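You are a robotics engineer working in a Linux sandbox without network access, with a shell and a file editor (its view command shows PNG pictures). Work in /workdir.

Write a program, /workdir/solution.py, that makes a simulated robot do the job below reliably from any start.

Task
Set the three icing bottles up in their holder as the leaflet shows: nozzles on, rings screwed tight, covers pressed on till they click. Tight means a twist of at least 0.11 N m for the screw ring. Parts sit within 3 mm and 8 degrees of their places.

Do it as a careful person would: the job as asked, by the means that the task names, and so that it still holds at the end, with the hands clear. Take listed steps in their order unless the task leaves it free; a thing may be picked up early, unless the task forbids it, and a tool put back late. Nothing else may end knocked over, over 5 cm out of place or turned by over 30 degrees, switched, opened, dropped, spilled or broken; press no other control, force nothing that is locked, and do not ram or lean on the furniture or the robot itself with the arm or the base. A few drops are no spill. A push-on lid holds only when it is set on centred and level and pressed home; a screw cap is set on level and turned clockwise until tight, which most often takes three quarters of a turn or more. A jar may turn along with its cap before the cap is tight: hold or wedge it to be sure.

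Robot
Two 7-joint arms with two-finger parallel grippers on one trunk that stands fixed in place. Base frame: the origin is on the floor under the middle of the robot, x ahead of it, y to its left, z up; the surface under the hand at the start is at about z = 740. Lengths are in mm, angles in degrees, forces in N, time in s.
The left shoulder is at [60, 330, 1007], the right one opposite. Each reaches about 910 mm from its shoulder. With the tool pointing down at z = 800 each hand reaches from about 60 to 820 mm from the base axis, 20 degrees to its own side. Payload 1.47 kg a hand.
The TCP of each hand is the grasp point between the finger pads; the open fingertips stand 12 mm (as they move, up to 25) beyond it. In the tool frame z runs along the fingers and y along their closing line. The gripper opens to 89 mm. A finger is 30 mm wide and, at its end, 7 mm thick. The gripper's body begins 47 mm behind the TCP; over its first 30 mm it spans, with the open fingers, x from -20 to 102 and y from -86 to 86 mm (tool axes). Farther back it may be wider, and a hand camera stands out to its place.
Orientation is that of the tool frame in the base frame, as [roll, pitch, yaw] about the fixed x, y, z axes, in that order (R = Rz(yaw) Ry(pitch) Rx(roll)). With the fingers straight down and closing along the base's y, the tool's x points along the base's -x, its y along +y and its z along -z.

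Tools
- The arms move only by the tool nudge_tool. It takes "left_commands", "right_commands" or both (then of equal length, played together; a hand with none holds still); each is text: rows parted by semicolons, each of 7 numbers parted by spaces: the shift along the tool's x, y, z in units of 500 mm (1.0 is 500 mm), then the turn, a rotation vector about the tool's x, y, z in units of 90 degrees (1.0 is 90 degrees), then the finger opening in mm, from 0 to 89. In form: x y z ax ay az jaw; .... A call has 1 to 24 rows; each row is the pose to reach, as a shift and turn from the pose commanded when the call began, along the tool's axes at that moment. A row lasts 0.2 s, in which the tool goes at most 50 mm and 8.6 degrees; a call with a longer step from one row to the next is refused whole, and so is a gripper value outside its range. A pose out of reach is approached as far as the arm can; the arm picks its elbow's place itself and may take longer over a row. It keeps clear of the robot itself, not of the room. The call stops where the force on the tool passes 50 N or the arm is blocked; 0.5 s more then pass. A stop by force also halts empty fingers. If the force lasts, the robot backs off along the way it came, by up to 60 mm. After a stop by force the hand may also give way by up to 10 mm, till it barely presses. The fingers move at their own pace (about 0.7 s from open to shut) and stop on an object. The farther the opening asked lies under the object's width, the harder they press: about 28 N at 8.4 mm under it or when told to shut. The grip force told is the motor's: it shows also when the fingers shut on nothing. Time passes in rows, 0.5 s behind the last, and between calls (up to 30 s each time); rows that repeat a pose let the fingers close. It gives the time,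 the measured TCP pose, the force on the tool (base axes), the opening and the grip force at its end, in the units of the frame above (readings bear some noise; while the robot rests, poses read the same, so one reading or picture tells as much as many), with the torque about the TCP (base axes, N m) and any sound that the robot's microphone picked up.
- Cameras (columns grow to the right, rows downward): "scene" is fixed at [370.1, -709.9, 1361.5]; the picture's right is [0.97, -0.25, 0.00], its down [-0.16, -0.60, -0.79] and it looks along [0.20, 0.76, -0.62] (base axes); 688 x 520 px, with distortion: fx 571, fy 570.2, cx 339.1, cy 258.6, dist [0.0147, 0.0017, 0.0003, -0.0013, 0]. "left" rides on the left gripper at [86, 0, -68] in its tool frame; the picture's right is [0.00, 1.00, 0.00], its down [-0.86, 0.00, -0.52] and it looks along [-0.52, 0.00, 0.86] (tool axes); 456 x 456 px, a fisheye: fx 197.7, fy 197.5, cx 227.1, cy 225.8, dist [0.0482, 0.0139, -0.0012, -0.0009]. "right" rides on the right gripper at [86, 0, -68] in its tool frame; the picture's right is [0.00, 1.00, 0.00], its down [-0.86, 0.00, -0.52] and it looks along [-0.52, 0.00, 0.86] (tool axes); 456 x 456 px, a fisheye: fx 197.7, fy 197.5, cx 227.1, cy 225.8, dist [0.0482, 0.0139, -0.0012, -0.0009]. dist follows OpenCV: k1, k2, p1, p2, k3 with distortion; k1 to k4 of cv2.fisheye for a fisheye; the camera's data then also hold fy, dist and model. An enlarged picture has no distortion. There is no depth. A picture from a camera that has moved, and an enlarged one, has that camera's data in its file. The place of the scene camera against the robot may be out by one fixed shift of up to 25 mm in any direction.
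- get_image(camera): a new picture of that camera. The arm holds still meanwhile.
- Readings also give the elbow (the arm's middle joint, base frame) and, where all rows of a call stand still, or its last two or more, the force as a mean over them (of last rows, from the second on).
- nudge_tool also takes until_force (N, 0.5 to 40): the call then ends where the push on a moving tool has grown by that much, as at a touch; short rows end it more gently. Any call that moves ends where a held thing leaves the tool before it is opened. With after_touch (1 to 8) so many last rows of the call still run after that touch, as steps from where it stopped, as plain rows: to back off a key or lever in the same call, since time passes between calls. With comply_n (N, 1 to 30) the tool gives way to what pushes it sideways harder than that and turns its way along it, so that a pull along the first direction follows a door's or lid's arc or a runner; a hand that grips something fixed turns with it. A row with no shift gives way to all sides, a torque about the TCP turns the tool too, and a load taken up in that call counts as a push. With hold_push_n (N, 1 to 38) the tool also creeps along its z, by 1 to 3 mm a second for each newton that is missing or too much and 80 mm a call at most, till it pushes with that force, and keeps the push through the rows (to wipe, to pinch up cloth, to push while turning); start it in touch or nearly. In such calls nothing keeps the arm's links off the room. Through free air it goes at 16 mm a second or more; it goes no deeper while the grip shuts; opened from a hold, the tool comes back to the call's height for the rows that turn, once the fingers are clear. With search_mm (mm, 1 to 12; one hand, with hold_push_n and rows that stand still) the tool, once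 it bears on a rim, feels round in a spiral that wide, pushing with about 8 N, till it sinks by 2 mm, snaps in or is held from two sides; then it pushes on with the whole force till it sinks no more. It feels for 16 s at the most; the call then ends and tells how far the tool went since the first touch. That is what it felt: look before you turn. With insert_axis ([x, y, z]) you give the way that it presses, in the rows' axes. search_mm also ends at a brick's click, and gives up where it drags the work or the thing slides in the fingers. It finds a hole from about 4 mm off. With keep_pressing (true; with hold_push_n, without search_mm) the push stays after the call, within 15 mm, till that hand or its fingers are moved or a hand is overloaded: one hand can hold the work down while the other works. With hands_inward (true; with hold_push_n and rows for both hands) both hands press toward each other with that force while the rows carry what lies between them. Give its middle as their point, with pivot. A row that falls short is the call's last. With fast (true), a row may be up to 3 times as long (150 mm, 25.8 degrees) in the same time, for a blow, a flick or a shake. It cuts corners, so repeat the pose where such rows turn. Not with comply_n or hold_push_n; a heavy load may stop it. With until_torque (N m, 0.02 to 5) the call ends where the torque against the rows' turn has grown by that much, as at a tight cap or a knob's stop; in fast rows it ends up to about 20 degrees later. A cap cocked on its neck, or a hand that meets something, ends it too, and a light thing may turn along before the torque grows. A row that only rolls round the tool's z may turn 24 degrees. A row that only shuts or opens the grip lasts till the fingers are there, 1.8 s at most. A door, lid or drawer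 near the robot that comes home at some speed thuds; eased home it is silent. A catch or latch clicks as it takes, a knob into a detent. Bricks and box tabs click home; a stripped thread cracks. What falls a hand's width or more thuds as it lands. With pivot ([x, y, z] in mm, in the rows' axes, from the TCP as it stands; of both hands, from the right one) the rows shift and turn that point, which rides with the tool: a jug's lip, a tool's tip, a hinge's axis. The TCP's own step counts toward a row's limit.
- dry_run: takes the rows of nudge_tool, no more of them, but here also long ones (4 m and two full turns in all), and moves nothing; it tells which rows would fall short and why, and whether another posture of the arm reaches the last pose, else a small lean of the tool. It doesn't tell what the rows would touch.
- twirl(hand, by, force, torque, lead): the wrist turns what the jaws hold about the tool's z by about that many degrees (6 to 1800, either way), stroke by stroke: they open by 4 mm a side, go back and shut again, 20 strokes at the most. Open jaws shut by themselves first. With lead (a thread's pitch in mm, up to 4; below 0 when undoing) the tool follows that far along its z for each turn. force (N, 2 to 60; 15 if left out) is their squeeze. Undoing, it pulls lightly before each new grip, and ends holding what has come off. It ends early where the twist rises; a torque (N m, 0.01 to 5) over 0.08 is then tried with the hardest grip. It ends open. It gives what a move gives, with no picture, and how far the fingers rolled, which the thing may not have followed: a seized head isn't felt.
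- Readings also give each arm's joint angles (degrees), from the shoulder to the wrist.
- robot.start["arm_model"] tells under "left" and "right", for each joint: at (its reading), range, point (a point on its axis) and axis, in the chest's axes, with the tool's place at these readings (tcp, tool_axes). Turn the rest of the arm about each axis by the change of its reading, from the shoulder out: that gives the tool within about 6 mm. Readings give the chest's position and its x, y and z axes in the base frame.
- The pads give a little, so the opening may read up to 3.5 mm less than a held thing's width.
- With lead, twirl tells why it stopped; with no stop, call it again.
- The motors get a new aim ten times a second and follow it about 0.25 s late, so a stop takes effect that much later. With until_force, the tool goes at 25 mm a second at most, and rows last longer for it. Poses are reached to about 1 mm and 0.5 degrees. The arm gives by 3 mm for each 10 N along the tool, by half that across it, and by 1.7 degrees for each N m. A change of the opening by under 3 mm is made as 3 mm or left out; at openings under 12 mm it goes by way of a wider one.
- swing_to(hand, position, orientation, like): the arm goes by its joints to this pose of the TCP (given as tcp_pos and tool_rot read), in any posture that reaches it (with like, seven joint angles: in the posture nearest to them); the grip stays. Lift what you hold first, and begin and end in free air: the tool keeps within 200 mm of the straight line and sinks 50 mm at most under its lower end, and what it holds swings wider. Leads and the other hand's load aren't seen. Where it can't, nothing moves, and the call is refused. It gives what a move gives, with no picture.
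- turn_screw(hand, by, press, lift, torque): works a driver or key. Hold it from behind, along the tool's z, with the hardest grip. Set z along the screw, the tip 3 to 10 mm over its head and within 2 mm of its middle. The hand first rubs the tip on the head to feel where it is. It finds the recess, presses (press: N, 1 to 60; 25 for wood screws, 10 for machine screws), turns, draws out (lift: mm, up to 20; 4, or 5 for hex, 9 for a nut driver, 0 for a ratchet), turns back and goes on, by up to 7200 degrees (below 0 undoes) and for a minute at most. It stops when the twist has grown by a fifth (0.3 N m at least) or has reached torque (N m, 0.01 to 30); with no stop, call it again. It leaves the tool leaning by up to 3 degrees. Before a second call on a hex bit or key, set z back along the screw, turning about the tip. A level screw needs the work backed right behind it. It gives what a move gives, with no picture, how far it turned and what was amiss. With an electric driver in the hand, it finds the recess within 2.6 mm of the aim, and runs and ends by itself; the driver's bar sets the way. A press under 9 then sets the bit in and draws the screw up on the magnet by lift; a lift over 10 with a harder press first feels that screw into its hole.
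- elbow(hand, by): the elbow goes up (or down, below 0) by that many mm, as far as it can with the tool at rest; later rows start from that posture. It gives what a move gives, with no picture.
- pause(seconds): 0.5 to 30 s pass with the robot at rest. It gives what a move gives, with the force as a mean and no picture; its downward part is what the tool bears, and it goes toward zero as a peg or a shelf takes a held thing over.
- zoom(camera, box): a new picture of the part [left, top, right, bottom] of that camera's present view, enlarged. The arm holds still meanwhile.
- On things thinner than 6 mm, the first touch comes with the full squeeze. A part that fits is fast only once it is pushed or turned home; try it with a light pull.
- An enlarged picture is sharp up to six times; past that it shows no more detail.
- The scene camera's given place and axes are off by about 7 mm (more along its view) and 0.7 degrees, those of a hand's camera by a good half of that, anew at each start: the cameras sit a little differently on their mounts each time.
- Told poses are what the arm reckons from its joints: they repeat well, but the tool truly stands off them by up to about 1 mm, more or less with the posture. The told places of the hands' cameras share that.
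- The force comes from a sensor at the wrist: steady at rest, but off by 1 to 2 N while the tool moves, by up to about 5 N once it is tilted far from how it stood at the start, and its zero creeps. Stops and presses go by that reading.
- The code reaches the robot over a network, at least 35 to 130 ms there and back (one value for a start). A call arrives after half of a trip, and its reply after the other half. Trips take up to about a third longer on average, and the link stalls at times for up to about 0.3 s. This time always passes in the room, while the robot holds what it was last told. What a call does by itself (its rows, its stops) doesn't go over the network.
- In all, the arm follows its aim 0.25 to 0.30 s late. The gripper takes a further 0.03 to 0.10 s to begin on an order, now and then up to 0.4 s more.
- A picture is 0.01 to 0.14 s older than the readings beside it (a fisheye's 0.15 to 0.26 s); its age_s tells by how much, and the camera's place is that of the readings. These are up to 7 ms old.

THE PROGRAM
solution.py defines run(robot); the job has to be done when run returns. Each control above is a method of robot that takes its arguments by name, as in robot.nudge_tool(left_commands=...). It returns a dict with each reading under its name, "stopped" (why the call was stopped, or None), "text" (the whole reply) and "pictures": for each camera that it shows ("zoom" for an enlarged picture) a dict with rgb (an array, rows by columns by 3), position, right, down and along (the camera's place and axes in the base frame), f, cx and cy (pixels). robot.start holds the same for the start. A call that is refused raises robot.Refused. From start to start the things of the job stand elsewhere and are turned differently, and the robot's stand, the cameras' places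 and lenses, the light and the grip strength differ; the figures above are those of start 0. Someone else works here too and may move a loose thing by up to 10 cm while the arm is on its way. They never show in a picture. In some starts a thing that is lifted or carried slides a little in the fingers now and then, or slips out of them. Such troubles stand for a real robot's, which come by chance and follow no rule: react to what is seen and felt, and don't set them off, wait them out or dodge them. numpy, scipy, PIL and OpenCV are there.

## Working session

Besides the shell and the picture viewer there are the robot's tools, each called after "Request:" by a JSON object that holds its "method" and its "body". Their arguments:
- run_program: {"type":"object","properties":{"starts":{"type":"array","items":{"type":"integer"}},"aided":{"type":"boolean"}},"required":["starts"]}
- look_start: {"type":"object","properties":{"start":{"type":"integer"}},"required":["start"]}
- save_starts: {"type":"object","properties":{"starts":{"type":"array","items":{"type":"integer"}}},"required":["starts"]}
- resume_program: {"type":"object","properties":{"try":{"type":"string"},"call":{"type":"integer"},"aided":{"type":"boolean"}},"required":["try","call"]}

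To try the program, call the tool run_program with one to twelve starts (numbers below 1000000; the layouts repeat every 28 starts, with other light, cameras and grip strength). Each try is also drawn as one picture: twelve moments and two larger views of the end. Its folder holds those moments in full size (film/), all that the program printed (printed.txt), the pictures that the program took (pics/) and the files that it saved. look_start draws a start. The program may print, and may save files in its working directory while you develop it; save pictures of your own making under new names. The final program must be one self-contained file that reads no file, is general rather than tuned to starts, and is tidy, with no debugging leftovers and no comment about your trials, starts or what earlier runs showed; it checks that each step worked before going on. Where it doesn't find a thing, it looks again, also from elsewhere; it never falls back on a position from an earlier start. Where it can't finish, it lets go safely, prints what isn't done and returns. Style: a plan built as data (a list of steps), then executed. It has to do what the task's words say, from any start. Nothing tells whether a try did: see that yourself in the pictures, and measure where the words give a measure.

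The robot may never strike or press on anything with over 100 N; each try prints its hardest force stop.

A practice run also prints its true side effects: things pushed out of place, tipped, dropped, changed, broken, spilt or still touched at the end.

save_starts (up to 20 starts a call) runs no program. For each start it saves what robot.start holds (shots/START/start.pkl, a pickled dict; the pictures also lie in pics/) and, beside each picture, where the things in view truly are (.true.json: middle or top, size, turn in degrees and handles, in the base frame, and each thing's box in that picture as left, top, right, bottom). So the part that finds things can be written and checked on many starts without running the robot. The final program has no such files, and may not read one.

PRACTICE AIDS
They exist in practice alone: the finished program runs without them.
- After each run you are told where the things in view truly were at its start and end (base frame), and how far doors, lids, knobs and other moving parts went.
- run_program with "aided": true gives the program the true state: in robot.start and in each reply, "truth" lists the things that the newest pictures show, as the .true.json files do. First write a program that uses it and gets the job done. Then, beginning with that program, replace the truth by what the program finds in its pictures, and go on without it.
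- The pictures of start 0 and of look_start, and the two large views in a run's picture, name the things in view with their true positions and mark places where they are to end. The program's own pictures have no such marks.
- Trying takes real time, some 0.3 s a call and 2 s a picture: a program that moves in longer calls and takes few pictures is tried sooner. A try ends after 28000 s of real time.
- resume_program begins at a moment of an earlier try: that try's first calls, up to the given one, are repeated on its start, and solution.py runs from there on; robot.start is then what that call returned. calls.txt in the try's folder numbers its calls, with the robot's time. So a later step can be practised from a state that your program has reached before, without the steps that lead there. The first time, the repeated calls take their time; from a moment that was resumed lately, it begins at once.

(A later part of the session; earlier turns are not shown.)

```bash
cd /workdir && wc -l src/*.py && cat src/f_job.py
```

```text
   89 src/a_head.py
  243 src/b_shapes.py
  348 src/c_vision.py
   59 src/d_arm.py
  317 src/d_plan.py
  139 src/e_rig.py
  557 src/f_job.py
 1752 total


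# ---------------------------------------------------------------- the job

TINTS = {"round": "silver", "star": "gold", "grass": "black"}
# Heights over a bottle's base: where a part comes to rest, and where it hovers, clear of what it goes
# onto. Then how far fastening draws it down.
SEATS = {"bottle": 0.0, "ring": 85.0, "cover": 98.0, **dict.fromkeys(TINTS, 92.0)}
HOVERS = {"bottle": 35.0, "ring": 137.0, "cover": 137.0, **dict.fromkeys(TINTS, 111.0)}
TRAVEL = {"ring": 7.5, "cover": 1.0}
# For the survey: the x, heading and lean of the hand, and the x that it looks at.
STATIONS = [(420, -160, 0, 440), (670, -160, 0, 700), (660, 0, 10, 730), (470, 0, 0, 440)]
# For screwing: the hold, the push that keeps the bottle from turning, the longest stroke, the whole
# turn allowed, and the torque that ends the stage. Tight is 0.11 N m.
SCREWING = [(HOLDS["ring"], 15, 320, 2200, 0.06), (COLLAR, 30, 40, 400, 0.15)]
MOST_TORQUE = 0.25
PITCH = 2.0
HEADROOM = 55.0
RECOGNISED = 0.27


class Job:
    """What is known of the things, and the actions on them. One hand works while the other waits."""

    def __init__(self, robot):
        self.rig = Rig(robot)
        self.holder = Part("holder", "wooden", None)
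        self.stacks = {colour: [Part(kind, colour, TINTS.get(kind, colour))
                                for kind in ("bottle", NOZZLE_OF[colour], "ring", "cover")] for colour in COLOURS}
        self.parts = {(part.kind, part.colour): part for stack in self.stacks.values() for part in stack}
        self.planner = Planner(self.rig.arms, [self.holder, *self.parts.values()])
        self.hand = self.held = self.grip = None
        self.surveys, self.surveyed, self.inspected = 0, False, False

    @property
    def tool(self):
        return self.rig.pose(self.hand)

    @property
    def joints(self):
        return self.rig.read(self.hand, "joint angles")

    def seat(self, part):
        if part.kind == "bottle":
            return pose_of(place(self.holder.pose, Holder.holes[part.colour]))
        return pose_of(self.stacks[part.colour][0].pose[:3, 3] + (SEATS[part.kind] - part.sunk) * UP)

    def stack_with(self, part):
        """The part and, if it is mounted, all else on its bottle."""
        return [other for other in self.stacks[part.colour] if other.mounted] if part.mounted else [part]

    def shift_to(self, thing, pose):
        """Notes that a thing is seen at this pose, and its stack with it. Heights stay as they are known."""
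        thing.pose = shifted(pose, (thing.pose[2, 3] - pose[2, 3]) * UP)
        for other in self.stack_with(thing):
            other.pose = shifted(other.pose, (pose[:3, 3] - other.pose[:3, 3]) * (1, 1, 0))

    # ---- moving about

    def go(self, *goals, **options):
        stopped = self.rig.move(self.hand, *goals, **options)
        self.check_hold()
        if stopped and "until_force" not in options:
            raise Trouble(f"the arm was stopped: {stopped}")

    def check_hold(self):
        """Keeps track of the part in the hand, and notices when it is gone."""
        part = self.held
        if part:
            part.pose = self.tool @ np.linalg.inv(self.grip)
            if abs(self.rig.read(self.hand, "grip_width") / HOLDS[part.kind].width - 1) > 0.22:
                self.held = None
                part.lose()
                raise Trouble(f"the {part} is not in the fingers as it should be")

    def overhead(self, pose, joints, headroom):
        """A stance over the pose, or a little nearer, with the arm and its load above all things."""
        arm, hang = self.rig.arms[self.hand], 0.0
        if self.held:
            hang = pose[2, 3] - place(pose @ np.linalg.inv(self.grip), self.held.shape.hull)[:, 2].min()
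        lift = self.planner.lifts(self.hand, pose[None], joints[None], hang, self.held)[0] + headroom
        inward = unit((arm.shoulder - pose[:3, 3]) * (1, 1, 0))
        poses = [shifted(pose, max(lift, 0) * UP + pull * inward) for pull in range(0, 101, 25)]
        postures, reached = arm.inverse(poses, np.tile(joints, (len(poses), 1)))
        return Stance(self.hand, poses[reached.argmax()], postures[reached.argmax()])

    def rise(self):
        way = [self.overhead(self.tool, self.joints, headroom).pose for headroom in (0, HEADROOM)]
        if way[1][2, 3] > self.tool[2, 3] + 3:
            self.go(*way)

    def park(self):
        self.rise()
        goal = park_pose(self.rig.arms[self.hand])
        if length(goal[:3, 3] - self.tool[:3, 3]) > 10:
            self.rig.swing(self.hand, goal)

    def engage(self, hand):
        if hand != self.hand:
            self.hand = HANDS[hand == "left"]
            self.park()
            self.hand = hand

    def travel(self, stance):
        """Brings the hand high over the stance; gives the pose from which it goes straight down."""
        self.engage(stance.hand)
        self.rise()
        via = self.overhead(stance.pose, stance.joints, HEADROOM)
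        self.rig.swing(self.hand, via.pose, via.joints)
        self.check_hold()
        if length(self.tool[:3, 3] - via.pose[:3, 3]) > 8:
            raise Trouble("the arm did not arrive")
        return self.overhead(stance.pose, stance.joints, 0).pose

    def carry(self, goal, height):
        """Carries the held part to this height over the goal."""
        stance = self.planner.putting(self.hand, self.held, self.grip, goal)
        if not np.isfinite(stance.cost):
            raise Trouble(f"the {self.held} can't be put down from this grip")
        hover = replace(stance, pose=shifted(stance.pose, height * UP))
        way = self.planner.low_way(Stance(self.hand, self.tool, self.joints), hover, self.held)
        if way:
            self.go(way[0])
            self.go(*way[1:])
        if way and self.planner.arm_clear(self.hand, stance.pose, self.joints, self.held):
            self.go(hover.pose)
        else:
            self.go(self.travel(stance), hover.pose)

    # ---- looking

    def look(self, thing, margin=20):
        return self.rig.look(self.hand, thing.middle, thing.shape.size + margin)

    def survey(self):
        """Looks over the whole table with both hands, from other places each time."""
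        jitter = place(turn(z=137 * self.surveys), (30 * min(self.surveys, 1), 0, 0))
        self.surveys += 1
        views = []
        for hand in HANDS if self.hand != "right" else HANDS[::-1]:
            self.engage(hand)
            self.rise()
            side = self.rig.arms[hand].side
            for x, heading, lean, aim in STATIONS:
                self.rig.swing(hand, tool_pose(jitter + (x, 10 + 200 * side, 1030), heading * side, lean))
                views += [self.rig.look(hand, np.array([aim, 10 + y * side, TABLE + 10]), 175) for y in (80, 320)]
                if self.holder.pose is not None:
                    views.append(self.rig.look(hand, self.holder.middle + 70 * UP, 140))
        self.understand(views)

    def understand(self, views):
        """Finds out from the pictures of a survey where everything is."""
        self.locate_holder(views)
        for stack in self.stacks.values():
            for part in [part for part in stack[::-1] if part.mounted]:
                if self.sits(part, views) if part.sunk else self.perches(part, views):
                    break
                part.lose()
        lost = self.locate_loose(views)
        self.calibrate(views, (3, 2, 1, 0.5))
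        for part in lost:
            if part.lost_at is not None and not self.lies(part, views):
                self.track_down(part, views)
        self.planner.note_bounds()
        self.surveyed = True

    def calibrate(self, views, reaches):
        """Fits the known things, and how the cameras sit on their mounts, to all pictures at once."""
        marks = [thing for thing in self.planner.standing() if thing is self.stack_with(thing)[-1]]
        covered = [thing for thing in self.planner.standing() if thing not in marks]
        fit(marks, ON_TABLE, views, reaches, covered, camera_play=3)
        for mark in marks:
            self.shift_to(mark, mark.pose)

    def locate_holder(self, views):
        """Finds the holder and what else is easy to see, with cameras that may be well off."""
        holder, mounted = self.holder, [part for part in self.parts.values() if part.mounted]
        holder.pose = find_holder(holder, views, mounted)
        for part in mounted:
            part.pose = self.seat(part)
        if self.planner.standing() == [holder]:
            find_all([part for part in self.parts.values() if part.kind in ("bottle", "ring")], views, [holder],
                     0.15, slack=SLACK)
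        self.calibrate(views, (14, 10, 5, 2, 1, 0.5))
        if likeness(holder, views, mounted) < RECOGNISED:
            for correction in self.rig.corrections.values():
                correction[:] = np.eye(4)
            raise Trouble("the holder was not found")

    def lies(self, part, views):
        """Whether the pictures leave no doubt that the part lies where it is thought to."""
        return part.pose is not None and likeness(part, views, self.planner.standing(part)) > 0.33

    def locate_loose(self, views):
        """Keeps the parts that lie where they did, and searches the table for the others, which it gives."""
        lost = [part for part in self.parts.values() if not part.mounted and not self.lies(part, views)]
        for part in lost:
            part.lose()
        if self.surveys == 1:
            find_all(lost, views, self.planner.standing(), 0.3)
        find_all([part for part in lost if part.pose is None], views, self.planner.standing(), 0.22, upset=True)
        return lost

    def track_down(self, part, views):
        """Looks for a part that doesn't plainly lie on the table: on its bottle, then on the holder.
        There it goes by outline alone, since metal mirrors the wood."""
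        due = next(other for other in self.stacks[part.colour] if not other.mounted)
        if part is not due or not self.perches(part, views):
            for found in find_all([replace(part, tint=None)], views, self.planner.standing(part), RECOGNISED,
                                  upset=True, places=lambda *_: place(self.holder.pose, Holder.top_spots)):
                part.pose = found.pose

    def sits(self, part, views):
        """Whether the pictures show a mounted part in its seat."""
        seat = self.seat(part)
        heights = np.arange(-TRAVEL["ring"], 1) + part.sunk if part.sunk and not part.fastened else [0]
        score, pose = refit(replace(part, pose=seat), [shifted(seat, z * UP) for z in heights], shift_table(5, 1),
                            freedom((1, 1, 0), (0, 0, 0)), views, self.planner.standing(part))
        if score > RECOGNISED:
            part.sunk, part.pose = part.sunk + seat[2, 3] - pose[2, 3], pose
            self.shift_to(part, pose)
        return score > RECOGNISED

    def perches(self, part, views):
        """Whether the pictures show the part on or about its seat. It counts as mounted only if it
        stands straight and low enough."""
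        others, seat, nozzle = self.planner.standing(part), self.seat(part), self.stacks[part.colour][1]
        slants = [shifted(seat, tilt / 4 * UP) @ turn(z=heading) @ turn(y=tilt)
                  for tilt, heading in product((10, 24), range(0, 360, 45))]
        trial = replace(part, pose=seat)
        trial.pose = refit(trial, [seat, *slants], shift_table(8, 1), ANY_WAY, views, others)[1]
        score = likeness(trial, views, others, 0.5)
        if part.kind == "cover":
            score -= likeness(nozzle, views, [other for other in others if other is not nozzle], 0.5)
        if score > 0.3:
            part.pose = trial.pose
            part.mounted = tilt_of(part.pose) < 6 and length(part.pose[:3, 3] - seat[:3, 3]) < 3.5
        if score > 0.3 and part.mounted:
            part.pose = seat
            self.shift_to(part, pose_of(trial.middle))
        return score > 0.3

    def refind(self, thing, view, allowed=7, least=RECOGNISED):
        """Corrects the place of a thing, which should be about where it was. Gives how much higher
        than it is known to be it seems in this view."""
        stack, ray = self.stack_with(thing), unit(thing.middle - view.eye)
        from_side, across = thing.mounted and ray[2] > -0.5, unit(np.cross(ray, UP))
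        poses, play = swivels(thing, range(-16, 17, 8)), ON_TABLE
        if from_side or thing.fastened:
            poses, play = [shifted(thing.pose, depth * ray) for depth in np.arange(-4.5, 5, 1.5)], IN_SPACE
        score, pose = refit(replace(thing, shape=Pile(stack, thing)) if thing.mounted else thing, poses,
                            shift_table(allowed + 7, 1, across, UP if from_side else np.cross(UP, across)), play,
                            [view], [other for other in self.planner.standing() if other not in stack])
        shift = place(pose, thing.shape.middle) - thing.middle
        if score < least or length(shift) > allowed:
            thing.missed_at.append(thing.middle)
            raise Trouble(f"the {thing} is not where it was")
        self.shift_to(thing, pose)
        return shift[2]

    def refit_held(self, view):
        """Finds how the part sits in the fingers, where it may have slid or turned; gives whether it did."""
        part, axes = self.held, self.tool[:3, :3]
        pinched = place(part.pose, place(self.grip, 10 * UP) * UP)
        poses = [turned(part.pose, angle * axes[:, 1], pinched) for angle in range(-120, 121, 5)]
        score, pose = refit(part, poses, shift_table(16, 1, axes[:, 0], axes[:, 2]),
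                            freedom((2, 0.5, 2), (1, 2, 1), axes), [view])
        if score > 0.2:
            part.pose, self.grip = pose, np.linalg.inv(pose) @ self.tool
        return score > 0.2

    def glance(self, thing):
        """From high above, makes sure that a thing and its neighbours are still where they were."""
        view = self.rig.look(self.hand, thing.middle, 150)
        for other in self.planner.standing():
            if other.tint and not other.mounted and not other.misses_near(other.middle) and self.in_sight(other, view):
                self.refind(other, view, least=0.2)

    def in_sight(self, thing, view):
        """Whether most of the thing is in the view and not hidden."""
        seen = view.sample(view.clear, thing.points) > 0.5
        for other in self.planner.standing(thing):
            seen &= ~hidden(other.shape, other.pose, thing.points, view.eye) | (thing.mounted and not other.tint)
        return seen.mean() > 0.7

    # ---- handling

    def reach(self, part, stance, opening):
        """Brings the fingers down to the part, following it as the pictures show it. Gives how much too
        high they have stopped."""
        offset = np.linalg.inv(part.pose) @ stance.pose
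        clear = self.travel(stance)
        if not part.mounted:
            self.glance(part)
        tips = place(stance.pose, [(x, 0, fingertip(opening)) for x in (-15, 15)])
        height = max(other.points[:, 2].max() for other in self.stack_with(part)) + 12 - tips[:, 2].min()
        self.rig.jaws[self.hand] = opening
        self.go(clear, shifted(part.pose @ offset, height * UP))
        self.refind(part, self.look(part))
        goal = part.pose @ offset
        self.go(shifted(goal, height * UP))
        self.rig.tare(self.hand)
        self.go(goal, stride=4.8, until_force=6)
        return self.tool[2, 3] - goal[2, 3]

    def take(self, part, stance):
        """Grips the part. Midway between the pads and still on the table, it shows up what is left of
        the camera's error."""
        if self.reach(part, stance, HOLDS[part.kind].opening) > 3:
            part.missed_at.append(part.middle)
            raise Trouble(f"the fingers met something over the {part}")
        self.rig.grip(self.hand, 0)
        across = self.tool[:3, 1]
        self.held, self.inspected, part.fastened, part.sunk = part, False, False, 0.0
        self.grip = np.linalg.inv(shifted(part.pose, -local(self.tool, part.middle)[1] * across)) @ self.tool
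        self.check_hold()
        axes = np.column_stack([np.cross(across, UP), across, UP])
        fit([part], freedom((3, 0.1, 0.2), (0.3, 0.3, 3), axes), [self.look(part)], (3, 2, 1, 0.5, 0.3), camera_play=1)
        self.grip = np.linalg.inv(part.pose) @ self.tool

    def shove(self, part):
        """Pushes a part that can't be gripped where it lies to where it has room."""
        stance, shift = self.planner.pushing(part)
        if self.reach(part, stance, 0) > 3:
            part.missed_at.append(part.middle)
            raise Trouble(f"the fingers met something beside the {part}")
        start = self.tool
        self.go(shifted(start, shift), stride=4.8, until_force=8)
        part.pose = shifted(part.pose, (self.tool - start)[:3, 3])
        self.go(shifted(self.tool, -5 * unit(shift)))
        self.rise()
        part.lose()
        self.surveyed = False

    def lower(self, goal, height):
        """Lines the held part up over the goal and lowers it till it touches; gives how high it is then."""
        if angle_between(self.held.pose[:3, 2], goal[:3, 2]) > 12:
            self.carry(goal, height)
        now, wanted, origin = self.held.pose[:3, 2], goal[:3, 2], self.held.pose[:3, 3]
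        rotvec = unit(np.cross(now, wanted)) * angle_between(now, wanted)
        tool = shifted(turned(self.tool, rotvec, origin), goal[:3, 3] - origin)
        self.go(shifted(tool, height * UP))
        self.rig.tare(self.hand)
        self.go(shifted(tool, -4 * UP), stride=2.4, until_force=4)
        return self.held.pose[2, 3] - goal[2, 3]

    def release(self):
        self.rig.bear(self.hand, 0)
        opening, self.held = HOLDS[self.held.kind].opening, None
        self.rig.grip(self.hand, opening)
        self.rise()

    def lay_down(self, goal):
        part = self.held
        self.carry(goal, 20)
        self.refit_held(self.look(part))
        self.lower(goal, 20)
        self.release()
        part.pose = goal
        view = self.look(part, 60)
        if self.in_sight(part, view):
            self.refind(part, view, 14)

    def insert(self):
        """Puts the held part into its seat, and makes sure that it is there."""
        part = self.held
        bottle, _, ring, _ = self.stacks[part.colour]
        base = {"bottle": self.holder, "cover": ring}.get(part.kind, bottle)
        height = HOVERS[part.kind] - SEATS[part.kind]
        self.carry(self.seat(part), height)
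        for _ in range(3):
            view = self.rig.look(self.hand, part.pose[:3, 3] - 5 * UP, 70)
            if not self.refit_held(view):
                raise Trouble(f"the {part} can't be made out in the fingers")
            higher = self.refind(base, view, 14)
            goal = shifted(self.seat(part), higher * UP)
            if self.settle(goal, self.lower(goal, height)):
                break
            self.rig.bear(self.hand, 0)
            self.go(shifted(self.tool, (goal[2, 3] + height - part.pose[2, 3]) * UP))
        else:
            raise Trouble(f"the {part} does not go into its seat")
        part.mounted = True
        self.release()
        self.shift_to(part, part.pose)
        part.pose = self.seat(part)
        view = self.look(part, 40)
        if self.in_sight(part, view) and not self.sits(part, [view]):
            raise Trouble(f"the {part} is not seen in its seat")

    def settle(self, goal, gap):
        """Works the held part, which has touched this high over the goal, into it; gives whether it is in.
        A cover that had to feel for its way counts only once it has clicked."""
        part, missed = self.held, gap > 2
        if missed:
            down = -self.tool[2, :3]
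            self.rig.play(self.hand, [self.tool] * 2, hold_push_n=8, search_mm=4, insert_axis=down.tolist())
            self.check_hold()
        if abs(part.pose[2, 3] - goal[2, 3]) > 3 and not self.rig.clicked:
            return False
        if part.kind == "cover":
            self.surveyed = self.click_home(part, 22)
            return part.fastened or not missed
        return True

    def click_home(self, cover, push):
        """Presses down with up to this force; a click since the hand came down means that the cover is fast."""
        self.rig.bear(self.hand, push, till_click=True)
        if self.rig.clicked:
            cover.fastened, cover.sunk = True, TRAVEL["cover"]
        return cover.fastened

    def stroke(self, ring, hold, push, angle):
        """Grips the ring, turns it under a push and lets go; gives the torque at the end."""
        if abs(self.rig.grip(self.hand, 0) - hold.width) > 3:
            raise Trouble(f"the {ring} is not in the fingers as it should be")
        self.rig.bear(self.hand, push)
        limit = self.rig.twist(self.hand, ring.middle) + MOST_TORQUE
        stopped = self.rig.spin(self.hand, angle, ring.middle, until_torque=MOST_TORQUE)
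        loaded = limit if stopped else self.rig.twist(self.hand, ring.middle)
        self.rig.bear(self.hand, 0)
        self.rig.grip(self.hand, hold.opening)
        if stopped and "torque" not in stopped:
            raise Trouble(f"the arm was stopped: {stopped}")
        return loaded - self.rig.twist(self.hand, ring.middle)

    # ---- the actions of the plan

    def mount(self, part):
        """Brings a part to its seat, or first to a place from which it can be brought there."""
        if part.pose is None:
            raise Trouble(f"the {part} was not found")
        seat = self.seat(part)
        route = part.misses_near(part.middle) != 2 and self.planner.route(part, seat)
        if not route:
            return self.shove(part)
        stance, goal = route
        self.take(part, stance)
        return self.insert() if goal is seat else self.lay_down(goal)

    def screw(self, ring):
        """Turns the ring down by its body, then tightens it by its collar."""
        for hold, push, longest, allowed, wanted in SCREWING:
            stance, angle = self.planner.sweep(ring, hold)
            angle = min(angle, longest)
            if self.reach(ring, stance, hold.opening) > 2.5:
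                raise Trouble(f"the {ring} stands too high")
            start = self.tool
            for _ in range(int(allowed / angle) + 1):
                if self.stroke(ring, hold, push, angle) > wanted:
                    break
                done = (heading_of(start[:3, 1]) - heading_of(self.tool[:3, 1]) + 10) % 360 - 10
                sinking = min(PITCH * done / 360, TRAVEL["ring"] - ring.sunk)
                ring.sunk += sinking
                ring.pose, start = self.seat(ring), shifted(start, -sinking * UP)
                self.rig.spin(self.hand, -done, ring.middle)
                self.go(start)
            else:
                raise Trouble(f"the {ring} does not get tight")
            ring.sunk = TRAVEL["ring"]
            ring.pose = self.seat(ring)
            self.rise()
        ring.fastened = True

    def press(self, cover):
        """Presses a cover home with the tips of the shut fingers."""
        self.reach(cover, self.planner.sweep(cover, COVER_TOP)[0], 0)
        self.click_home(cover, 36)
        self.rig.bear(self.hand, 0)
        self.rise()
        if not cover.fastened:
            raise Trouble(f"the {cover} does not click")

    def inspect(self, _):
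        self.survey()
        self.inspected = True

    def let_go(self):
        """Frees the hand: what it holds goes back onto the table."""
        part = self.held
        if part:
            self.rig.bear(self.hand, 0)
            for goal in islice(self.planner.refuges(self.hand, part, self.grip), 4):
                with suppress(Trouble):
                    self.lay_down(goal)
                if not self.held:
                    return
            raise Trouble(f"the {part} can't be put down")
        if self.hand and self.rig.jaws[self.hand] == 0:
            self.rig.grip(self.hand, self.rig.read(self.hand, "grip_width") + 14)

    def take_stock(self):
        self.let_go()
        self.survey()

    def withdraw(self):
        self.let_go()
        self.park()


# ---------------------------------------------------------------- the plan

@dataclass(frozen=True)
class Step:
    """An action of the job on a part, and the state that it brings about."""

    action: str
    result: str
    kind: str = None
    colour: str = None

    def __str__(self):
        return " ".join(filter(None, (self.action, self.colour, self.kind)))


PLAN = [
    *(Step("mount", "mounted", "bottle", colour) for colour in COLOURS),
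    *(Step("mount", "mounted", NOZZLE_OF[colour], colour) for colour in COLOURS),
    *(Step(action, result, "ring", colour) for colour in COLOURS
      for action, result in (("mount", "mounted"), ("screw", "fastened"))),
    *(Step(action, result, "cover", colour) for colour in COLOURS
      for action, result in (("mount", "mounted"), ("press", "fastened"))),
    Step("inspect", "inspected"),
]
ATTEMPTS = 8


def run(robot):
    job, attempts = Job(robot), Counter()

    def subject(step):
        return job.parts.get((step.kind, step.colour), job)

    def undone():
        return [step for step in PLAN if not getattr(subject(step), step.result)]

    def next_step():
        given_up = {step.colour for step in undone() if attempts[step] >= ATTEMPTS}
        return next((step for step in undone() if step.colour not in given_up), None)

    def attempt(label, action, *arguments):
        try:
            action(*arguments)
            return True
        except Trouble as trouble:
            print(f"{label}: {trouble}")
            job.surveyed = False
            return False

    while step := next_step():
        if job.surveyed:
            attempts[step] += 1
            attempt(step, getattr(job, step.action), subject(step))
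        elif not any(attempt("taking stock", job.take_stock) for _ in range(3)):
            break
    attempt("withdrawing", job.withdraw)
    print("Not done: " + ", ".join(map(str, undone())) if undone() else "All done.")
```

```bash
cd /workdir && cat src/a_head.py src/b_shapes.py
```

```text
"""Sets three icing bottles up in their holder: bottles, nozzles, screw rings, covers.

Things are found by fitting their outlines to pictures of the hand cameras. Lengths are in mm,
angles in degrees, forces in N. A pose is a 4 x 4 matrix in the base frame; a round part has its
origin in the middle of its base and its z along its axis.
"""
from collections import Counter
from contextlib import suppress
from dataclasses import dataclass, field, replace
from functools import cached_property
from itertools import islice, product

import cv2
import numpy as np
from scipy import ndimage
from scipy.spatial.transform import Rotation

HANDS = ("left", "right")
COLOURS = ("red", "blue", "green")
NOZZLE_OF = {"red": "round", "blue": "star", "green": "grass"}
TABLE = 740.0
AREA = np.array([[240.0, -440.0], [880.0, 460.0]])
UP = np.array([0.0, 0.0, 1.0])


class Trouble(Exception):
    """An attempt at a step has gone wrong."""


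# ---------------------------------------------------------------- poses

def pose_of(position=(0, 0, 0), axes=np.eye(3)):
    pose = np.eye(4)
    pose[:3, :3], pose[:3, 3] = axes, position
    return pose


def turn(x=0.0, y=0.0, z=0.0):
    """The pose turned by this rotation vector."""
    return pose_of(axes=Rotation.from_rotvec([x, y, z], degrees=True).as_matrix())


def shifted(pose, shift):
    return pose_of(pose[:3, 3] + shift, pose[:3, :3])


def turned(pose, rotvec, centre):
    """The pose turned about a point by a rotation vector of the base frame."""
    return pose_of(centre) @ turn(*rotvec) @ pose_of(-np.asarray(centre)) @ pose


def tool_pose(position, heading, lean=0.0):
    """Fingers down and camera towards the heading; a lean tips the fingers that way too."""
    return pose_of(position) @ turn(z=heading) @ turn(y=-lean) @ turn(x=180)


def place(pose, points):
    """Points given in the frame of the pose, in the frame outside."""
    return np.asarray(points) @ pose[:3, :3].T + pose[:3, 3]


def local(pose, points):
    """Points of the frame outside, in the frame of the pose."""
    return (np.asarray(points) - pose[:3, 3]) @ pose[:3, :3]


def rotvec_between(start, end):
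    return Rotation.from_matrix(end[:3, :3] @ start[:3, :3].T).as_rotvec(degrees=True)


def length(vectors):
    return np.linalg.norm(vectors, axis=-1)


def unit(vectors):
    return vectors / np.maximum(length(vectors), 1e-9)[..., None]


def angle_between(first, second):
    return np.degrees(np.arctan2(length(np.cross(first, second)), first @ second))


def tilt_of(pose):
    return angle_between(pose[:3, 2], UP)


def heading_of(vector):
    return np.degrees(np.arctan2(vector[1], vector[0]))


# ---------------------------------------------------------------- shapes

def along_path(corners, spacing):
    """Evenly spread points on a polyline, with its direction there."""
    points, directions = [], []
    for a, b in zip(corners[:-1], corners[1:]):
        count = max(1, round(length(b - a) / spacing))
        points += [a + (b - a) * (i + 0.5) / count for i in range(count)]
        directions += [(b - a) / count] * count
    return np.array(points), np.array(directions)


def circle(radius, height, spacing, centre=(0.0, 0.0)):
    angles = np.linspace(0, 2 * np.pi, max(8, round(2 * np.pi * radius / spacing)) + 1)
    corners = np.column_stack([centre[0] + radius * np.cos(angles), centre[1] + radius * np.sin(angles),
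                               np.full(len(angles), height)])
    return corners[:-1], np.cross(UP, corners[:-1] - (*centre, height)) * angles[1]


def revolve(profile, angles):
    """The points of a profile of (radius, height), turned about z by the angles (radians)."""
    return np.column_stack([profile[:, 0] * np.cos(angles), profile[:, 0] * np.sin(angles), profile[:, 1]])


class Round:
    """A solid of revolution, from profiles of (radius, height).

    rims are the circles that show as edges, paint is the stretch of heights that bears its colour, spout
    tells whether that colour shows at its top too, rests are the ways it can lie on a table, as (tilt,
    height of its origin), the usual one first.
    """

    def __init__(self, outside, bore, rims, paint, rests, spout=False):
        self.outside, self.bore = np.array(outside, float), np.array(bore, float)
        self.paint, self.rests, self.spout = paint, rests, spout
        self.radius, self.height = self.outside.max(0)
        self.middle = np.array([0, 0, self.height / 2])
        self.size = np.hypot(self.radius, self.height / 2)
        wall, slope = along_path(self.outside, 2.5)
        self.wall, self.slope = wall[slope[:, 1] > 0.1], slope[slope[:, 1] > 0.1]
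        self.rims = [np.vstack(v) for v in zip(*(circle(r, h, 3.0) for r, h in rims))]
        self.hull = np.vstack([circle(r, h, 5.0)[0] for r, h in self.outside])

    def radius_at(self, heights):
        return np.interp(heights, self.outside[:, 1], self.outside[:, 0], -1, -1)

    def contains(self, points):
        radius, height = length(points[..., :2]), points[..., 2]
        bore = np.interp(height, self.bore[:, 1], self.bore[:, 0], -1, -1)
        return (radius < self.radius_at(height) - 0.3) & (radius > bore + 0.3)

    def distance(self, points):
        """About how far the points lie outside."""
        height = np.clip(points[..., 2], 0.01, self.height - 0.01)
        widest = np.maximum.accumulate(self.outside[::-1, 0])[::-1]
        out = length(points[..., :2]) - np.interp(height, self.outside[:, 1], widest)
        return outside_by(np.stack([out, np.abs(points[..., 2] - self.height / 2) - self.height / 2], -1))

    def edges(self, eye):
        """Points and steps of the outline and the rims, for an eye at this place."""
        radius, height = self.wall.T
        cosine = (radius + self.slope[:, 0] / self.slope[:, 1] * (eye[2] - height)) / length(eye[:2])
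        grazed = np.abs(cosine) < 1
        points, steps = [self.rims[0]], [self.rims[1]]
        for side in (-1, 1):
            angles = np.arctan2(eye[1], eye[0]) + side * np.arccos(cosine[grazed])
            points.append(revolve(self.wall[grazed], angles))
            steps.append(revolve(self.slope[grazed], angles))
        return np.vstack(points), np.vstack(steps)

    def painted(self, eye):
        """The coloured patches on the side of the eye, as points."""
        wall = self.wall[(self.wall[:, 1] > self.paint[0]) & (self.wall[:, 1] < self.paint[1])] - (1.0, 0)
        side = np.vstack([revolve(wall, np.arctan2(eye[1], eye[0]) + a) for a in (-0.8, -0.3, 0.3, 0.8)])
        return [side, circle(2, self.height, 1)[0]] if self.spout else [side]


class Pile:
    """Parts that stand on one another, as one shape in the frame of one of them."""

    def __init__(self, parts, frame):
        self.pieces = [(part.shape, local(frame.pose, part.pose[:3, 3])) for part in parts]
        hull = np.vstack([shape.hull + origin for shape, origin in self.pieces])
        self.middle = (hull.min(0) + hull.max(0)) / 2
        self.size = length(hull - self.middle).max()

    def contains(self, points):
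        return np.any([shape.contains(points - origin) for shape, origin in self.pieces], 0)

    def edges(self, eye):
        edges = [(*shape.edges(eye - origin), origin) for shape, origin in self.pieces]
        return np.vstack([points + origin for points, _, origin in edges]), np.vstack([edge[1] for edge in edges])


class Holder:
    """The block with three holes and a colour tag beside each; its origin is on the table."""

    half = np.array([127.5, 42.5, 15.0])
    middle = np.array([0.0, 0.0, 15.0])
    size = length(half)
    holes = {"red": np.array([-85.0, 0, 6]), "blue": np.array([0.0, 0, 6]), "green": np.array([85.0, 0, 6])}
    tag = np.array([0.0, -33.5, 24.0])
    top_spots = np.array([(x, y, 30.0) for x, y in product(np.linspace(-112, 112, 9), (-28, 0, 28))])

    def __init__(self):
        square = np.array([[-1, -1, 0], [1, -1, 0], [1, 1, 0], [-1, 1, 0], [-1, -1, 0]], float)
        lines = [along_path(square * self.half + (0, 0, height), 7.0) for height in (0.8, 29.3)]
        for hole in self.holes.values():
            lines.append(along_path(square * (18, 5.5, 0) + hole + self.tag, 5.0))
            lines.append(circle(22.8, 29.4, 5.0, hole[:2]))
        self.rims = [np.vstack(v) for v in zip(*lines)]
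        self.hull = self.rims[0]

    def contains(self, points):
        from_hole = np.hypot((points[..., 0] + 42.5) % 85 - 42.5, points[..., 1])
        return (self.distance(points) < -0.3) & ((from_hole > 23.1) | (points[..., 2] < 5.5))

    def distance(self, points):
        return outside_by(np.abs(points - self.middle) - self.half)

    def edges(self, eye):
        return self.rims


def outside_by(excess):
    """The signed distance from a box, given how far each coordinate exceeds it."""
    return length(np.maximum(excess, 0)) + np.minimum(excess.max(-1), 0)


def nozzle_shape(tip, rims, lying):
    return Round(outside=[(13, 0), (13, 1.2), (10.75, 1.2), (10.75, 12), tip], bore=[(9.7, 0), (8, 8)],
                 rims=[(13, 0.5), (9.7, 0), *rims], paint=(3, 26), rests=[(0, 0), (lying, 12.7)])


SHAPES = {
    "holder": Holder(),
    "bottle": Round(outside=[(19.5, 0), (21.8, 2.5), (21.9, 68), (15.7, 74.3), (13.5, 74.3), (13.5, 91.3),
                             (8, 92), (8, 97), (5.7, 102)],
                    bore=[(0, -2), (0, -1)],
                    rims=[(19.5, 0), (21.8, 2.5), (21.8, 64), (22, 68), (15.7, 74.3), (13.4, 91.3), (4.4, 102.2)],
                    paint=(28, 60), rests=[(0, 0), (90, 22)], spout=True),
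    "round": nozzle_shape((2.6, 36), [(10.75, 1.5), (1.8, 36)], 104),
    "star": nozzle_shape((4.6, 37), [(10.75, 1.5)], 103),
    "grass": nozzle_shape((6.7, 32.5), [(6.7, 32.5)], 101),
    "ring": Round(outside=[(18.9, 0), (18.9, 19), (13.6, 19), (13.6, 24.2), (12.8, 25)],
                  bore=[(14.4, 0), (14.4, 16), (11.5, 16), (11.5, 25)],
                  rims=[(18.9, 0.4), (18.8, 19), (13.6, 24.2), (11.5, 25), (14.6, 0.4), (11.6, 16)],
                  paint=(2, 18), rests=[(0, 0), (90, 19), (180, 25)]),
    "cover": Round(outside=[(16.25, 0), (16.65, 9), (13.8, 40), (11.7, 41.7)],
                   bore=[(14.7, 0), (13.7, 1), (13.6, 7), (11, 39)],
                   rims=[(16.25, 0), (14.7, 0), (13.9, 1.15), (13.8, 40), (11.7, 41.7)],
                   paint=(3, 38), rests=[(96, 17.6), (0, 0), (180, 41.7)]),
}
OPEN = 89.0


@dataclass(eq=False)
class Part:
    """A thing of the job. colour tells the bottle that it belongs to, tint how it looks, sunk how far
    fastening has drawn it down."""

    kind: str
    colour: str
    tint: str
    pose: np.ndarray = None
    mounted: bool = False
    fastened: bool = False
    sunk: float = 0.0
    lost_at: np.ndarray = None
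    missed_at: list = field(default_factory=list)
    shape: object = None

    def __post_init__(self):
        self.shape = self.shape or SHAPES[self.kind]

    @property
    def middle(self):
        return place(self.pose, self.shape.middle)

    @property
    def points(self):
        return place(self.pose, self.shape.hull)

    @property
    def lying(self):
        return 20 < tilt_of(self.pose) < 160

    @property
    def plausibility(self):
        """A lost part is likeliest to lie near where it was lost, and in its usual way."""
        strayed = 0 if self.lost_at is None else length(self.middle[:2] - self.lost_at[:2])
        usual = abs(tilt_of(self.pose) - self.shape.rests[0][0]) < 20
        return max(1 - strayed / 800, 0.6) * (1 if usual else 0.9)

    def lose(self):
        self.lost_at = self.lost_at if self.pose is None else self.middle
        self.pose, self.mounted = None, False

    def misses_near(self, point):
        """How often it was looked for in vain about there."""
        return sum(length(point - missed) < 15 for missed in self.missed_at)

    def __str__(self):
        return f"{self.kind} nozzle" if self.kind in NOZZLE_OF.values() else f"{self.colour} {self.kind}"


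def resting_pose(shape, rest, spot, heading):
    """The pose of a shape that lies on a level surface with its middle over a spot of it."""
    pose = turn(z=heading) @ turn(y=rest[0])
    return shifted(pose, spot - (*place(pose, shape.middle)[:2], -rest[1]))


def fingertip(width):
    """How far the fingertips stand beyond the TCP at this opening."""
    return np.interp(width, (0, 21, 44, 66, OPEN), (25, 24.5, 23, 19, 12))


def hand_solids(width):
    """The hand as convex solids in the tool frame, each from two rectangles (x, x, y, y, z)."""
    tip, pad, knuckle = fingertip(width), width / 2, 54 + 0.3 * width
    finger = [((-15, 15, pad, pad + 7, tip), (-15, 15, pad, pad + 13, tip - 9)),
              ((-15, 15, pad, pad + 13, tip - 9), (-15, 15, pad, pad + 14, tip - 40)),
              ((-14, 14, pad + 3, pad + 22, tip - 36), (-20, 20, 8, knuckle, -60))]
    mirrored = [tuple((a, b, -d, -c, z) for a, b, c, d, z in ends) for ends in finger]
    body = [((-25, 25, -45, 45, -47), (-30, 30, -52, 52, -85))]
    behind = [((-30, 30, -52, 52, -85), (-38, 38, -52, 52, -150)),
              ((-58, -35, -16, 16, -77), (-58, -35, -16, 16, -122)),
              ((72, 102, -16, 16, -60), (30, 102, -16, 16, -100))]
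    return [np.array([[(x, y, z) for x, y in product((a, b), (c, d))] for a, b, c, d, z in ends], float)
            for ends in finger + mirrored + body + behind]


def hand_points(width):
    """Points spread through the hand, and which of them belong to the fingertips."""
    clouds = []
    for index, solid in enumerate(hand_solids(width)):
        counts = 2 + (np.ptp(solid.reshape(-1, 3), axis=0) / (12 if index < 6 else 26)).astype(int)
        shares = [np.linspace((1, 0), (0, 1), count) for count in counts]
        clouds.append(np.einsum("ia,jb,kc,cabd->ijkd", *shares, solid.reshape(2, 2, 2, 3)).reshape(-1, 3))
    points = np.vstack(clouds)
    return points, points[:, 2] > fingertip(width) - 30
```

```bash
cd /workdir && cat src/c_vision.py
```

```text
# ---------------------------------------------------------------- pictures

HUES = {"red": (0, 16), "blue": (220, 25), "green": (120, 35), "gold": (42, 16)}


def camera_pose(picture):
    return pose_of(picture["position"], np.column_stack([picture[k] for k in ("right", "down", "along")]))


class View:
    """An enlarged picture, with its edges and colours worked out."""

    def __init__(self, picture, correction, aim, tool, width):
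        self.told, self.correction = camera_pose(picture), correction
        self.focal, self.centre = picture["f"], np.array([picture["cx"], picture["cy"]])
        self.pixel = local(self.told, aim)[2] / self.focal
        self.rgb = picture["rgb"]
        mask = np.ones(self.rgb.shape[:2], np.uint8)
        for solid in hand_solids(width)[:7]:
            corners = self.project(place(tool, solid.reshape(-1, 3)))
            cv2.fillConvexPoly(mask, cv2.convexHull(corners.astype(np.int32)), 0)
        margin = 2 * int(1.5 * self.focal / 110) + 1
        self.clear = cv2.erode(mask, np.ones((margin, margin), np.uint8)).astype(np.float32)
        self.edges = self.find_edges()
        self.soft_edges = cv2.GaussianBlur(self.edges, (0, 0), max(1.0, 0.8 / self.pixel))

    def find_edges(self):
        """Thin edges as vectors of at most unit length, at twice the angle of their normal."""
        blur = np.clip(0.25 / self.pixel, 0.9, 1.6)
        image = cv2.GaussianBlur(np.sqrt(self.rgb.astype(np.float32) + 8), (0, 0), blur)
        dx, dy = (cv2.Sobel(image, -1, *order, scale=blur / 8) for order in ((1, 0), (0, 1)))
        xx, yy, xy = (dx * dx).sum(2), (dy * dy).sum(2), (dx * dy).sum(2)
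        floor = 0.02 + 4 * np.median(xx + yy)
        strongest = cv2.dilate(xx + yy, np.ones((2 * round(blur) + 3,) * 2, np.uint8))
        return np.dstack([xx - yy, 2 * xy]) / (strongest + floor)[..., None]

    @cached_property
    def tints(self):
        """For each tint, how much each pixel looks like it."""
        rgb = cv2.GaussianBlur(self.rgb.astype(np.float32), (0, 0), 0.8)
        pale = rgb[(rgb.min(2) > 0.65 * rgb.max(2)) & (rgb.min(2) > 50)]
        hue, saturation, value = cv2.split(cv2.cvtColor(
            rgb / (np.median(pale, 0) if len(pale) else np.float32(150)), cv2.COLOR_RGB2HSV))
        vivid = np.clip((saturation - 0.15) / 0.2, 0, 1) * (value > 0.1)
        tints = {name: vivid * (np.abs((hue - mean + 180) % 360 - 180) < spread)
                 for name, (mean, spread) in HUES.items()}
        grey = self.rgb.max(2)
        coarse = cv2.resize(grey, None, fx=self.pixel / 2, fy=self.pixel / 2, interpolation=cv2.INTER_AREA)
        shade = 1 - grey / (cv2.resize(cv2.medianBlur(coarse, 31), grey.shape[::-1]) + 1.0)
        tints["black"] = (1 - vivid) * np.clip((0.42 - value) / 0.15, 0, 1)
        tints["silver"] = (1 - vivid) * np.clip((value - 0.2) / 0.15, 0, 1) * np.clip((shade - 0.04) / 0.1, 0, 1)
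        return {name: tint.astype(np.float32) for name, tint in tints.items()}

    @property
    def camera(self):
        return self.told @ self.correction

    @property
    def eye(self):
        return self.camera[:3, 3]

    def project(self, points):
        rays = local(self.camera, points)
        return rays[..., :2] / np.maximum(rays[..., 2:], 1) * self.focal + self.centre

    def sample(self, image, points):
        """The image's values where a list or a table of points shows; 0 outside the picture."""
        pixels = self.project(points).astype(np.float32)
        values = cv2.remap(image, pixels.reshape(len(points), -1, 2), None, cv2.INTER_LINEAR)
        return values.reshape(points.shape[:-1] + image.shape[2:])

    def shows(self, points):
        """Which points are in the picture and clear of the fingers."""
        return self.sample(self.clear, points) > 0.99


def hidden(shape, pose, points, eye):
    """Which of the points the shape hides from the eye."""
    points, eye = local(pose, points), local(pose, eye)
    rays = unit(eye - points)
    nearest = ((shape.middle - points) * rays).sum(1)
    passing = (length(points + nearest[:, None] * rays - shape.middle) < shape.size) & (nearest > -shape.size)
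    first = np.maximum(nearest[passing] - shape.size, 0.8)
    depths = first[:, None] + np.arange(0, 2 * shape.size, max(1.2, shape.size / 30))
    passing[passing] = shape.contains(points[passing, None] + depths[..., None] * rays[passing, None]).any(1)
    return passing


@dataclass
class Outline:
    """The edges that a shape shows in a view: points, the way across the edge, the edge vector
    expected in the picture and the length that each point stands for."""

    points: np.ndarray
    across: np.ndarray
    expected: np.ndarray
    weights: np.ndarray


def outline(shape, pose, view, others=()):
    eye = view.eye
    points, steps = shape.edges(local(pose, eye))
    points, steps = place(pose, points), steps @ pose[:3, :3].T
    seen = view.shows(points) & (points[:, 2] > TABLE - 2)
    for solid, where in [(shape, pose)] + [(other.shape, other.pose) for other in others]:
        if seen.any():
            seen[seen] = ~hidden(solid, where, points[seen], eye)
    points, steps = points[seen], steps[seen]
    across = np.cross(unit(eye - points), steps)
    du, dv = unit(view.project(points + 0.1 * steps) - view.project(points)).T
    return Outline(points, unit(across), np.column_stack([dv * dv - du * du, -2 * du * dv]), length(across))


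def match(line, view, reach):
    """How far across the outline the nearest fitting edge lies at each point, and how clear it is."""
    offsets = np.linspace(-1.5, 1.5, 2 * int(2.5 * reach / view.pixel) + 5) * reach
    probes = line.points[:, None] + offsets[:, None] * line.across[:, None]
    response = (view.sample(view.edges, probes) * line.expected[:, None]).sum(2)
    before, here, after = response[:, :-2], response[:, 1:-1], response[:, 2:]
    peaks = np.where((here > before) & (here >= after), np.maximum(here, 0), 0)
    best = np.arange(len(peaks)), (peaks * np.exp(-(offsets[1:-1] / reach) ** 2)).argmax(1)
    bend = np.maximum(2 * here[best] - before[best] - after[best], 1e-6)
    fine = np.clip((after[best] - before[best]) / (2 * bend), -0.5, 0.5)
    return offsets[1:-1][best[1]] + fine * (offsets[1] - offsets[0]), peaks[best]


def agreement(line, view, shifts):
    """For each of a table of shifts, how much of the shifted outline lies on edges."""
    keep = slice(None, None, 1 + len(line.points) // 90)
    edges = view.sample(view.soft_edges, shifts.reshape(-1, 1, 3) + line.points[keep])
    score = np.einsum("snk,nk->s", edges, (line.expected * line.weights[:, None])[keep])
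    return keep.step * score.reshape(shifts.shape[:2])


def match_whole(line, view, reach):
    """Like match, but the outline is shifted as one piece."""
    ray = unit(line.points.mean(0) - view.eye)
    sideways = unit(np.cross(ray, view.camera[:3, 1]))
    shifts = shift_table(reach, 1, sideways, np.cross(ray, sideways))
    score = agreement(line, view, shifts) / (line.weights.sum() + 30)
    return line.across @ shifts.reshape(-1, 3)[score.argmax()], np.full(len(line.points), max(0, score.max()))


def support(shape, pose, views, others=(), strict=False):
    """The share of the shape's outline that the pictures bear out. If strict, it is a geometric mean
    over sectors, so that edges on one side alone count for little."""
    found, total = 0.0, 30.0
    for view in views:
        line = outline(shape, pose, view, others)
        if line.weights.sum() > 16:
            reach = 0.3 + 0.8 * view.pixel
            offsets, clearness = match(line, view, reach)
            bearings = heading_of((view.project(line.points) - view.project(place(pose, shape.middle))).T)
            sectors = (bearings // 45 % 8).astype(int)
            borne = np.bincount(sectors, line.weights * clearness * np.exp(-(offsets / reach) ** 2 / 2))
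            lengths = np.bincount(sectors, line.weights)
            shares = borne[lengths > 2] / lengths[lengths > 2]
            found += lengths.sum() * (np.exp(np.log(shares + 0.03).mean()) - 0.03) if strict else borne.sum()
            total += lengths.sum()
    return found / total


def tint_share(part, views, others=()):
    """The share of the part's best coloured patch that has its tint in the pictures."""
    found, total = np.zeros(2), np.ones(2)
    for view in views:
        for index, patch in enumerate(part.shape.painted(local(part.pose, view.eye))):
            points = place(part.pose, patch)
            weights = view.sample(view.clear, points)
            for other in others:
                weights *= ~hidden(other.shape, other.pose, points, view.eye)
            found[index] += weights @ view.sample(view.tints[part.tint], points)
            total[index] += weights.sum()
    return (found / total).max()


def likeness(part, views, others=(), lenience=0.0):
    """How well the pictures bear out the part in its pose, by outline and tint. lenience is the share
    that the outline earns alone."""
    share = tint_share(part, views, others) if part.tint else 1
    return support(part.shape, part.pose, views, others, strict=True) * np.interp(share, (0, 0.5), (lenience, 1))


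def scan(shape, poses, shifts, views, others=(), slack=0):
    """Tries each pose at each of a table of shifts; gives the best score and pose. With slack, each
    view may be off by so many cells of that table."""
    best = (-1.0, poses[0])
    for pose in poses:
        found, total = np.zeros(shifts.shape[:2]), 30.0
        for view in views:
            line = outline(shape, pose, view, others)
            if len(line.points):
                found += ndimage.maximum_filter(agreement(line, view, shifts), 2 * slack + 1)
                total += line.weights.sum()
        found = ndimage.uniform_filter(found, slack | 1) / total
        if found.max() > best[0]:
            best = (found.max(), shifted(pose, shifts.reshape(-1, 3)[found.argmax()]))
    return best


def shift_table(radius, step, first=(1, 0, 0), second=(0, 1, 0)):
    ticks = step * np.arange(-round(radius / step), round(radius / step) + 1)
    return ticks[:, None, None] * np.array(first, float) + ticks[None, :, None] * np.array(second, float)


def freedom(shift, spin, axes=np.eye(3)):
    """How a fit may move a thing: the spreads of its shift and turn along three axes."""
    return np.kron(np.eye(2), axes) * (*shift, *np.radians(spin))


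ON_TABLE = freedom((8, 8, 0), (0, 0, 10))
IN_SPACE = freedom((8, 8, 8), (0, 0, 0))
ANY_WAY = freedom((8, 8, 8), (15, 15, 15))


def fit(parts, play, views, reaches, others=(), camera_play=0.0):
    """Moves the parts till their outlines lie on the edges of the pictures. reaches tells how far each
    round looks for an edge. With camera_play (mm), the cameras' corrections are fitted too."""
    corrections = list({id(view.correction): view.correction for view in views if camera_play}.values())
    camera_play = camera_play * freedom((1, 1, 1), (0.1, 0.1, 0.1))
    moved = np.zeros((len(parts) + len(corrections), 6))
    for reach in reaches:
        normal, pull = np.eye(moved.size), -moved.ravel()
        for (index, part), view in product(enumerate(parts), views):
            line = outline(part.shape, part.pose, view, [p for p in (*parts, *others) if p is not part])
            if not len(line.points):
                continue
            span = reach + view.pixel
            offsets, clearness = (match_whole if reach > 3 else match)(line, view, span)
            weights = line.weights / 6 * clearness ** 2 / (1 + (offsets / (0.4 * span)) ** 2) / (0.3 * span) ** 2
            slopes = np.zeros((len(offsets), *moved.shape))
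            slopes[:, index] = np.hstack([line.across, np.cross(line.points - part.middle, line.across)]) @ play
            for slot, correction in enumerate(corrections, len(parts)):
                if correction is view.correction:
                    across, rays = line.across @ view.camera[:3, :3], local(view.camera, line.points)
                    slopes[:, slot] = -np.hstack([across, np.cross(rays, across)]) @ camera_play
            slopes = slopes.reshape(len(offsets), -1)
            normal += slopes.T @ (slopes * weights[:, None])
            pull = pull + slopes.T @ (weights * offsets)
        steps = np.linalg.solve(normal, pull).reshape(-1, 6)
        moved += steps
        for part, step in zip(parts, steps):
            twist = play @ step
            part.pose = shifted(turned(part.pose, np.degrees(twist[3:]), part.middle), twist[:3])
        for correction, step in zip(corrections, steps[len(parts):]):
            twist = camera_play @ step
            correction[:] = correction @ shifted(turn(*np.degrees(twist[3:])), twist[:3])


def refit(part, poses, shifts, play, views, others=()):
    """Fits a part from its known pose and from the best finds of a scan. Gives the support and the pose
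    of the best fit; of two as good, that is the nearer."""
    finds = sorted((scan(part.shape, [pose], shifts, views, others) for pose in poses), key=lambda find: -find[0])
    trials = [replace(part)] + [replace(part, pose=pose) for _, pose in finds[:4]]
    for trial in trials:
        fit([trial], play, views, (2, 1, 0.5, 0.3, 0.3), others)
    fits = [(support(part.shape, trial.pose, views, others), trial.pose) for trial in trials]
    return max(fits, key=lambda found: found[0] - 0.005 * length(found[1][:3, 3] - part.pose[:3, 3])
               - 0.01 * min(length(rotvec_between(part.pose, found[1])), 6))


# ---------------------------------------------------------------- finding things on the table

CELL = 4.0
SLACK = 3


def table_grid(height):
    xs, ys = (np.arange(low, high, CELL) for low, high in AREA.T)
    return np.stack(np.meshgrid(xs, ys, [height], indexing="ij"), -1)[:, :, 0]


def table_map(views, tint, height):
    """The mean over the views of a tint, laid onto a level plane."""
    grid = table_grid(height)
    clear = [view.sample(view.clear, grid) for view in views]
    return sum(c * view.sample(view.tints[tint], grid) for c, view in zip(clear, views)) / (sum(clear) + 0.3)


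def spots(chart, height, count, size=8.0):
    """The places where small patches of a table map stand out most from their surroundings."""
    around = ndimage.gaussian_filter(chart, 3 * size / CELL)
    blobs = (ndimage.gaussian_filter(chart, size / CELL) - around) * (1 - around) ** 2
    peaks = (blobs == ndimage.maximum_filter(blobs, 7)) & (blobs > 0.01)
    return table_grid(height)[peaks][np.argsort(-blobs[peaks])[:count]]


def find_holder(holder, views, others):
    """The holder's pose: about where it was, or where three colour tags stand in a row."""
    height = TABLE + 2 * Holder.half[2]
    charts = {colour: ndimage.gaussian_filter(table_map(views, colour, height), 1.2)
              for colour in COLOURS}
    guesses = []
    for spot, heading in product(spots(charts["blue"], height, 10, 5.0), range(0, 360, 3)):
        pose = pose_of(spot) @ turn(z=heading) @ pose_of(-Holder.holes["blue"] - Holder.tag)
        cells = {c: (place(pose, Holder.holes[c] + Holder.tag)[:2] - AREA[0]) / CELL for c in COLOURS}
        guesses.append((min(ndimage.map_coordinates(charts[c], cells[c][:, None], order=1)[0] for c in COLOURS),
                        pose))
    poses = [pose for _, pose in sorted(guesses, key=lambda guess: -guess[0])[:6]]
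    poses = [pose @ turn(z=angle) for pose in (*poses, holder.pose) if pose is not None for angle in (-1, 1)]
    return scan(holder.shape, poses, shift_table(16, 2), views, others, SLACK)[1]


def swivels(thing, angles):
    """A thing's pose turned on the table by these angles, if it lies on its side."""
    return [turned(thing.pose, angle * UP, thing.middle) for angle in (angles if thing.lying else [0])]


def tinted_spots(part, views):
    """Spots of the table over which the pictures show the part's tint."""
    levels = [(TABLE + 12, 12, 8.0)] + [(TABLE + part.shape.height, 3, 4.0)] * part.shape.spout
    return np.vstack([spots(table_map(views, part.tint, height), TABLE, count, size) for height, count, size in levels])


def sightings(part, rests, places, views, others, slack=0):
    """How a part may lie about these places in one of these ways, each as (score, the part there)."""
    shape, found = part.shape, []
    for spot, rest in product(places, rests):
        near = [view for view in views if view.shows(spot[None] + 12 * UP)[0]]
        around = [other for other in others if length(other.middle - spot) < other.shape.size + 90]
        trial = replace(part, pose=resting_pose(shape, rest, spot, 0))
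        score, trial.pose = scan(shape, swivels(trial, range(0, 360, 15)), shift_table(9 + shape.size / 4, 2),
                                 near, around, slack)
        if slack:
            score *= min(1, tint_share(trial, near, around) / 0.5)
        else:
            trial.pose = scan(shape, swivels(trial, range(-9, 10, 3)), shift_table(5, 1), near, around)[1]
            fit([trial], ON_TABLE, near, (2, 1, 0.5), around)
            score = likeness(trial, near, around)
        found.append((score * 0.75 ** part.misses_near(trial.middle), trial))
    return found


def find_all(parts, views, fixed, least, upset=False, slack=0, places=tinted_spots):
    """Gives the parts their likeliest poses about the places, no two in one place; returns those found.
    Unless they may be upset, they are taken to lie in their usual way."""
    found = []
    for group in ([p for p in parts if p.kind == "bottle"], [p for p in parts if p.kind != "bottle"]):
        offers = [(score * trial.plausibility, trial, part) for part in group for score, trial in
                  sightings(part, part.shape.rests[:None if upset else 1], places(part, views), views, fixed + found,
                            slack) if score > least]
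        for _, trial, part in sorted(offers, key=lambda offer: -offer[0]):
            if part not in found and all(other.shape.distance(local(other.pose, trial.middle)) > 5
                                         for other in fixed + found):
                part.pose = trial.pose
                found.append(part)
    return found
```

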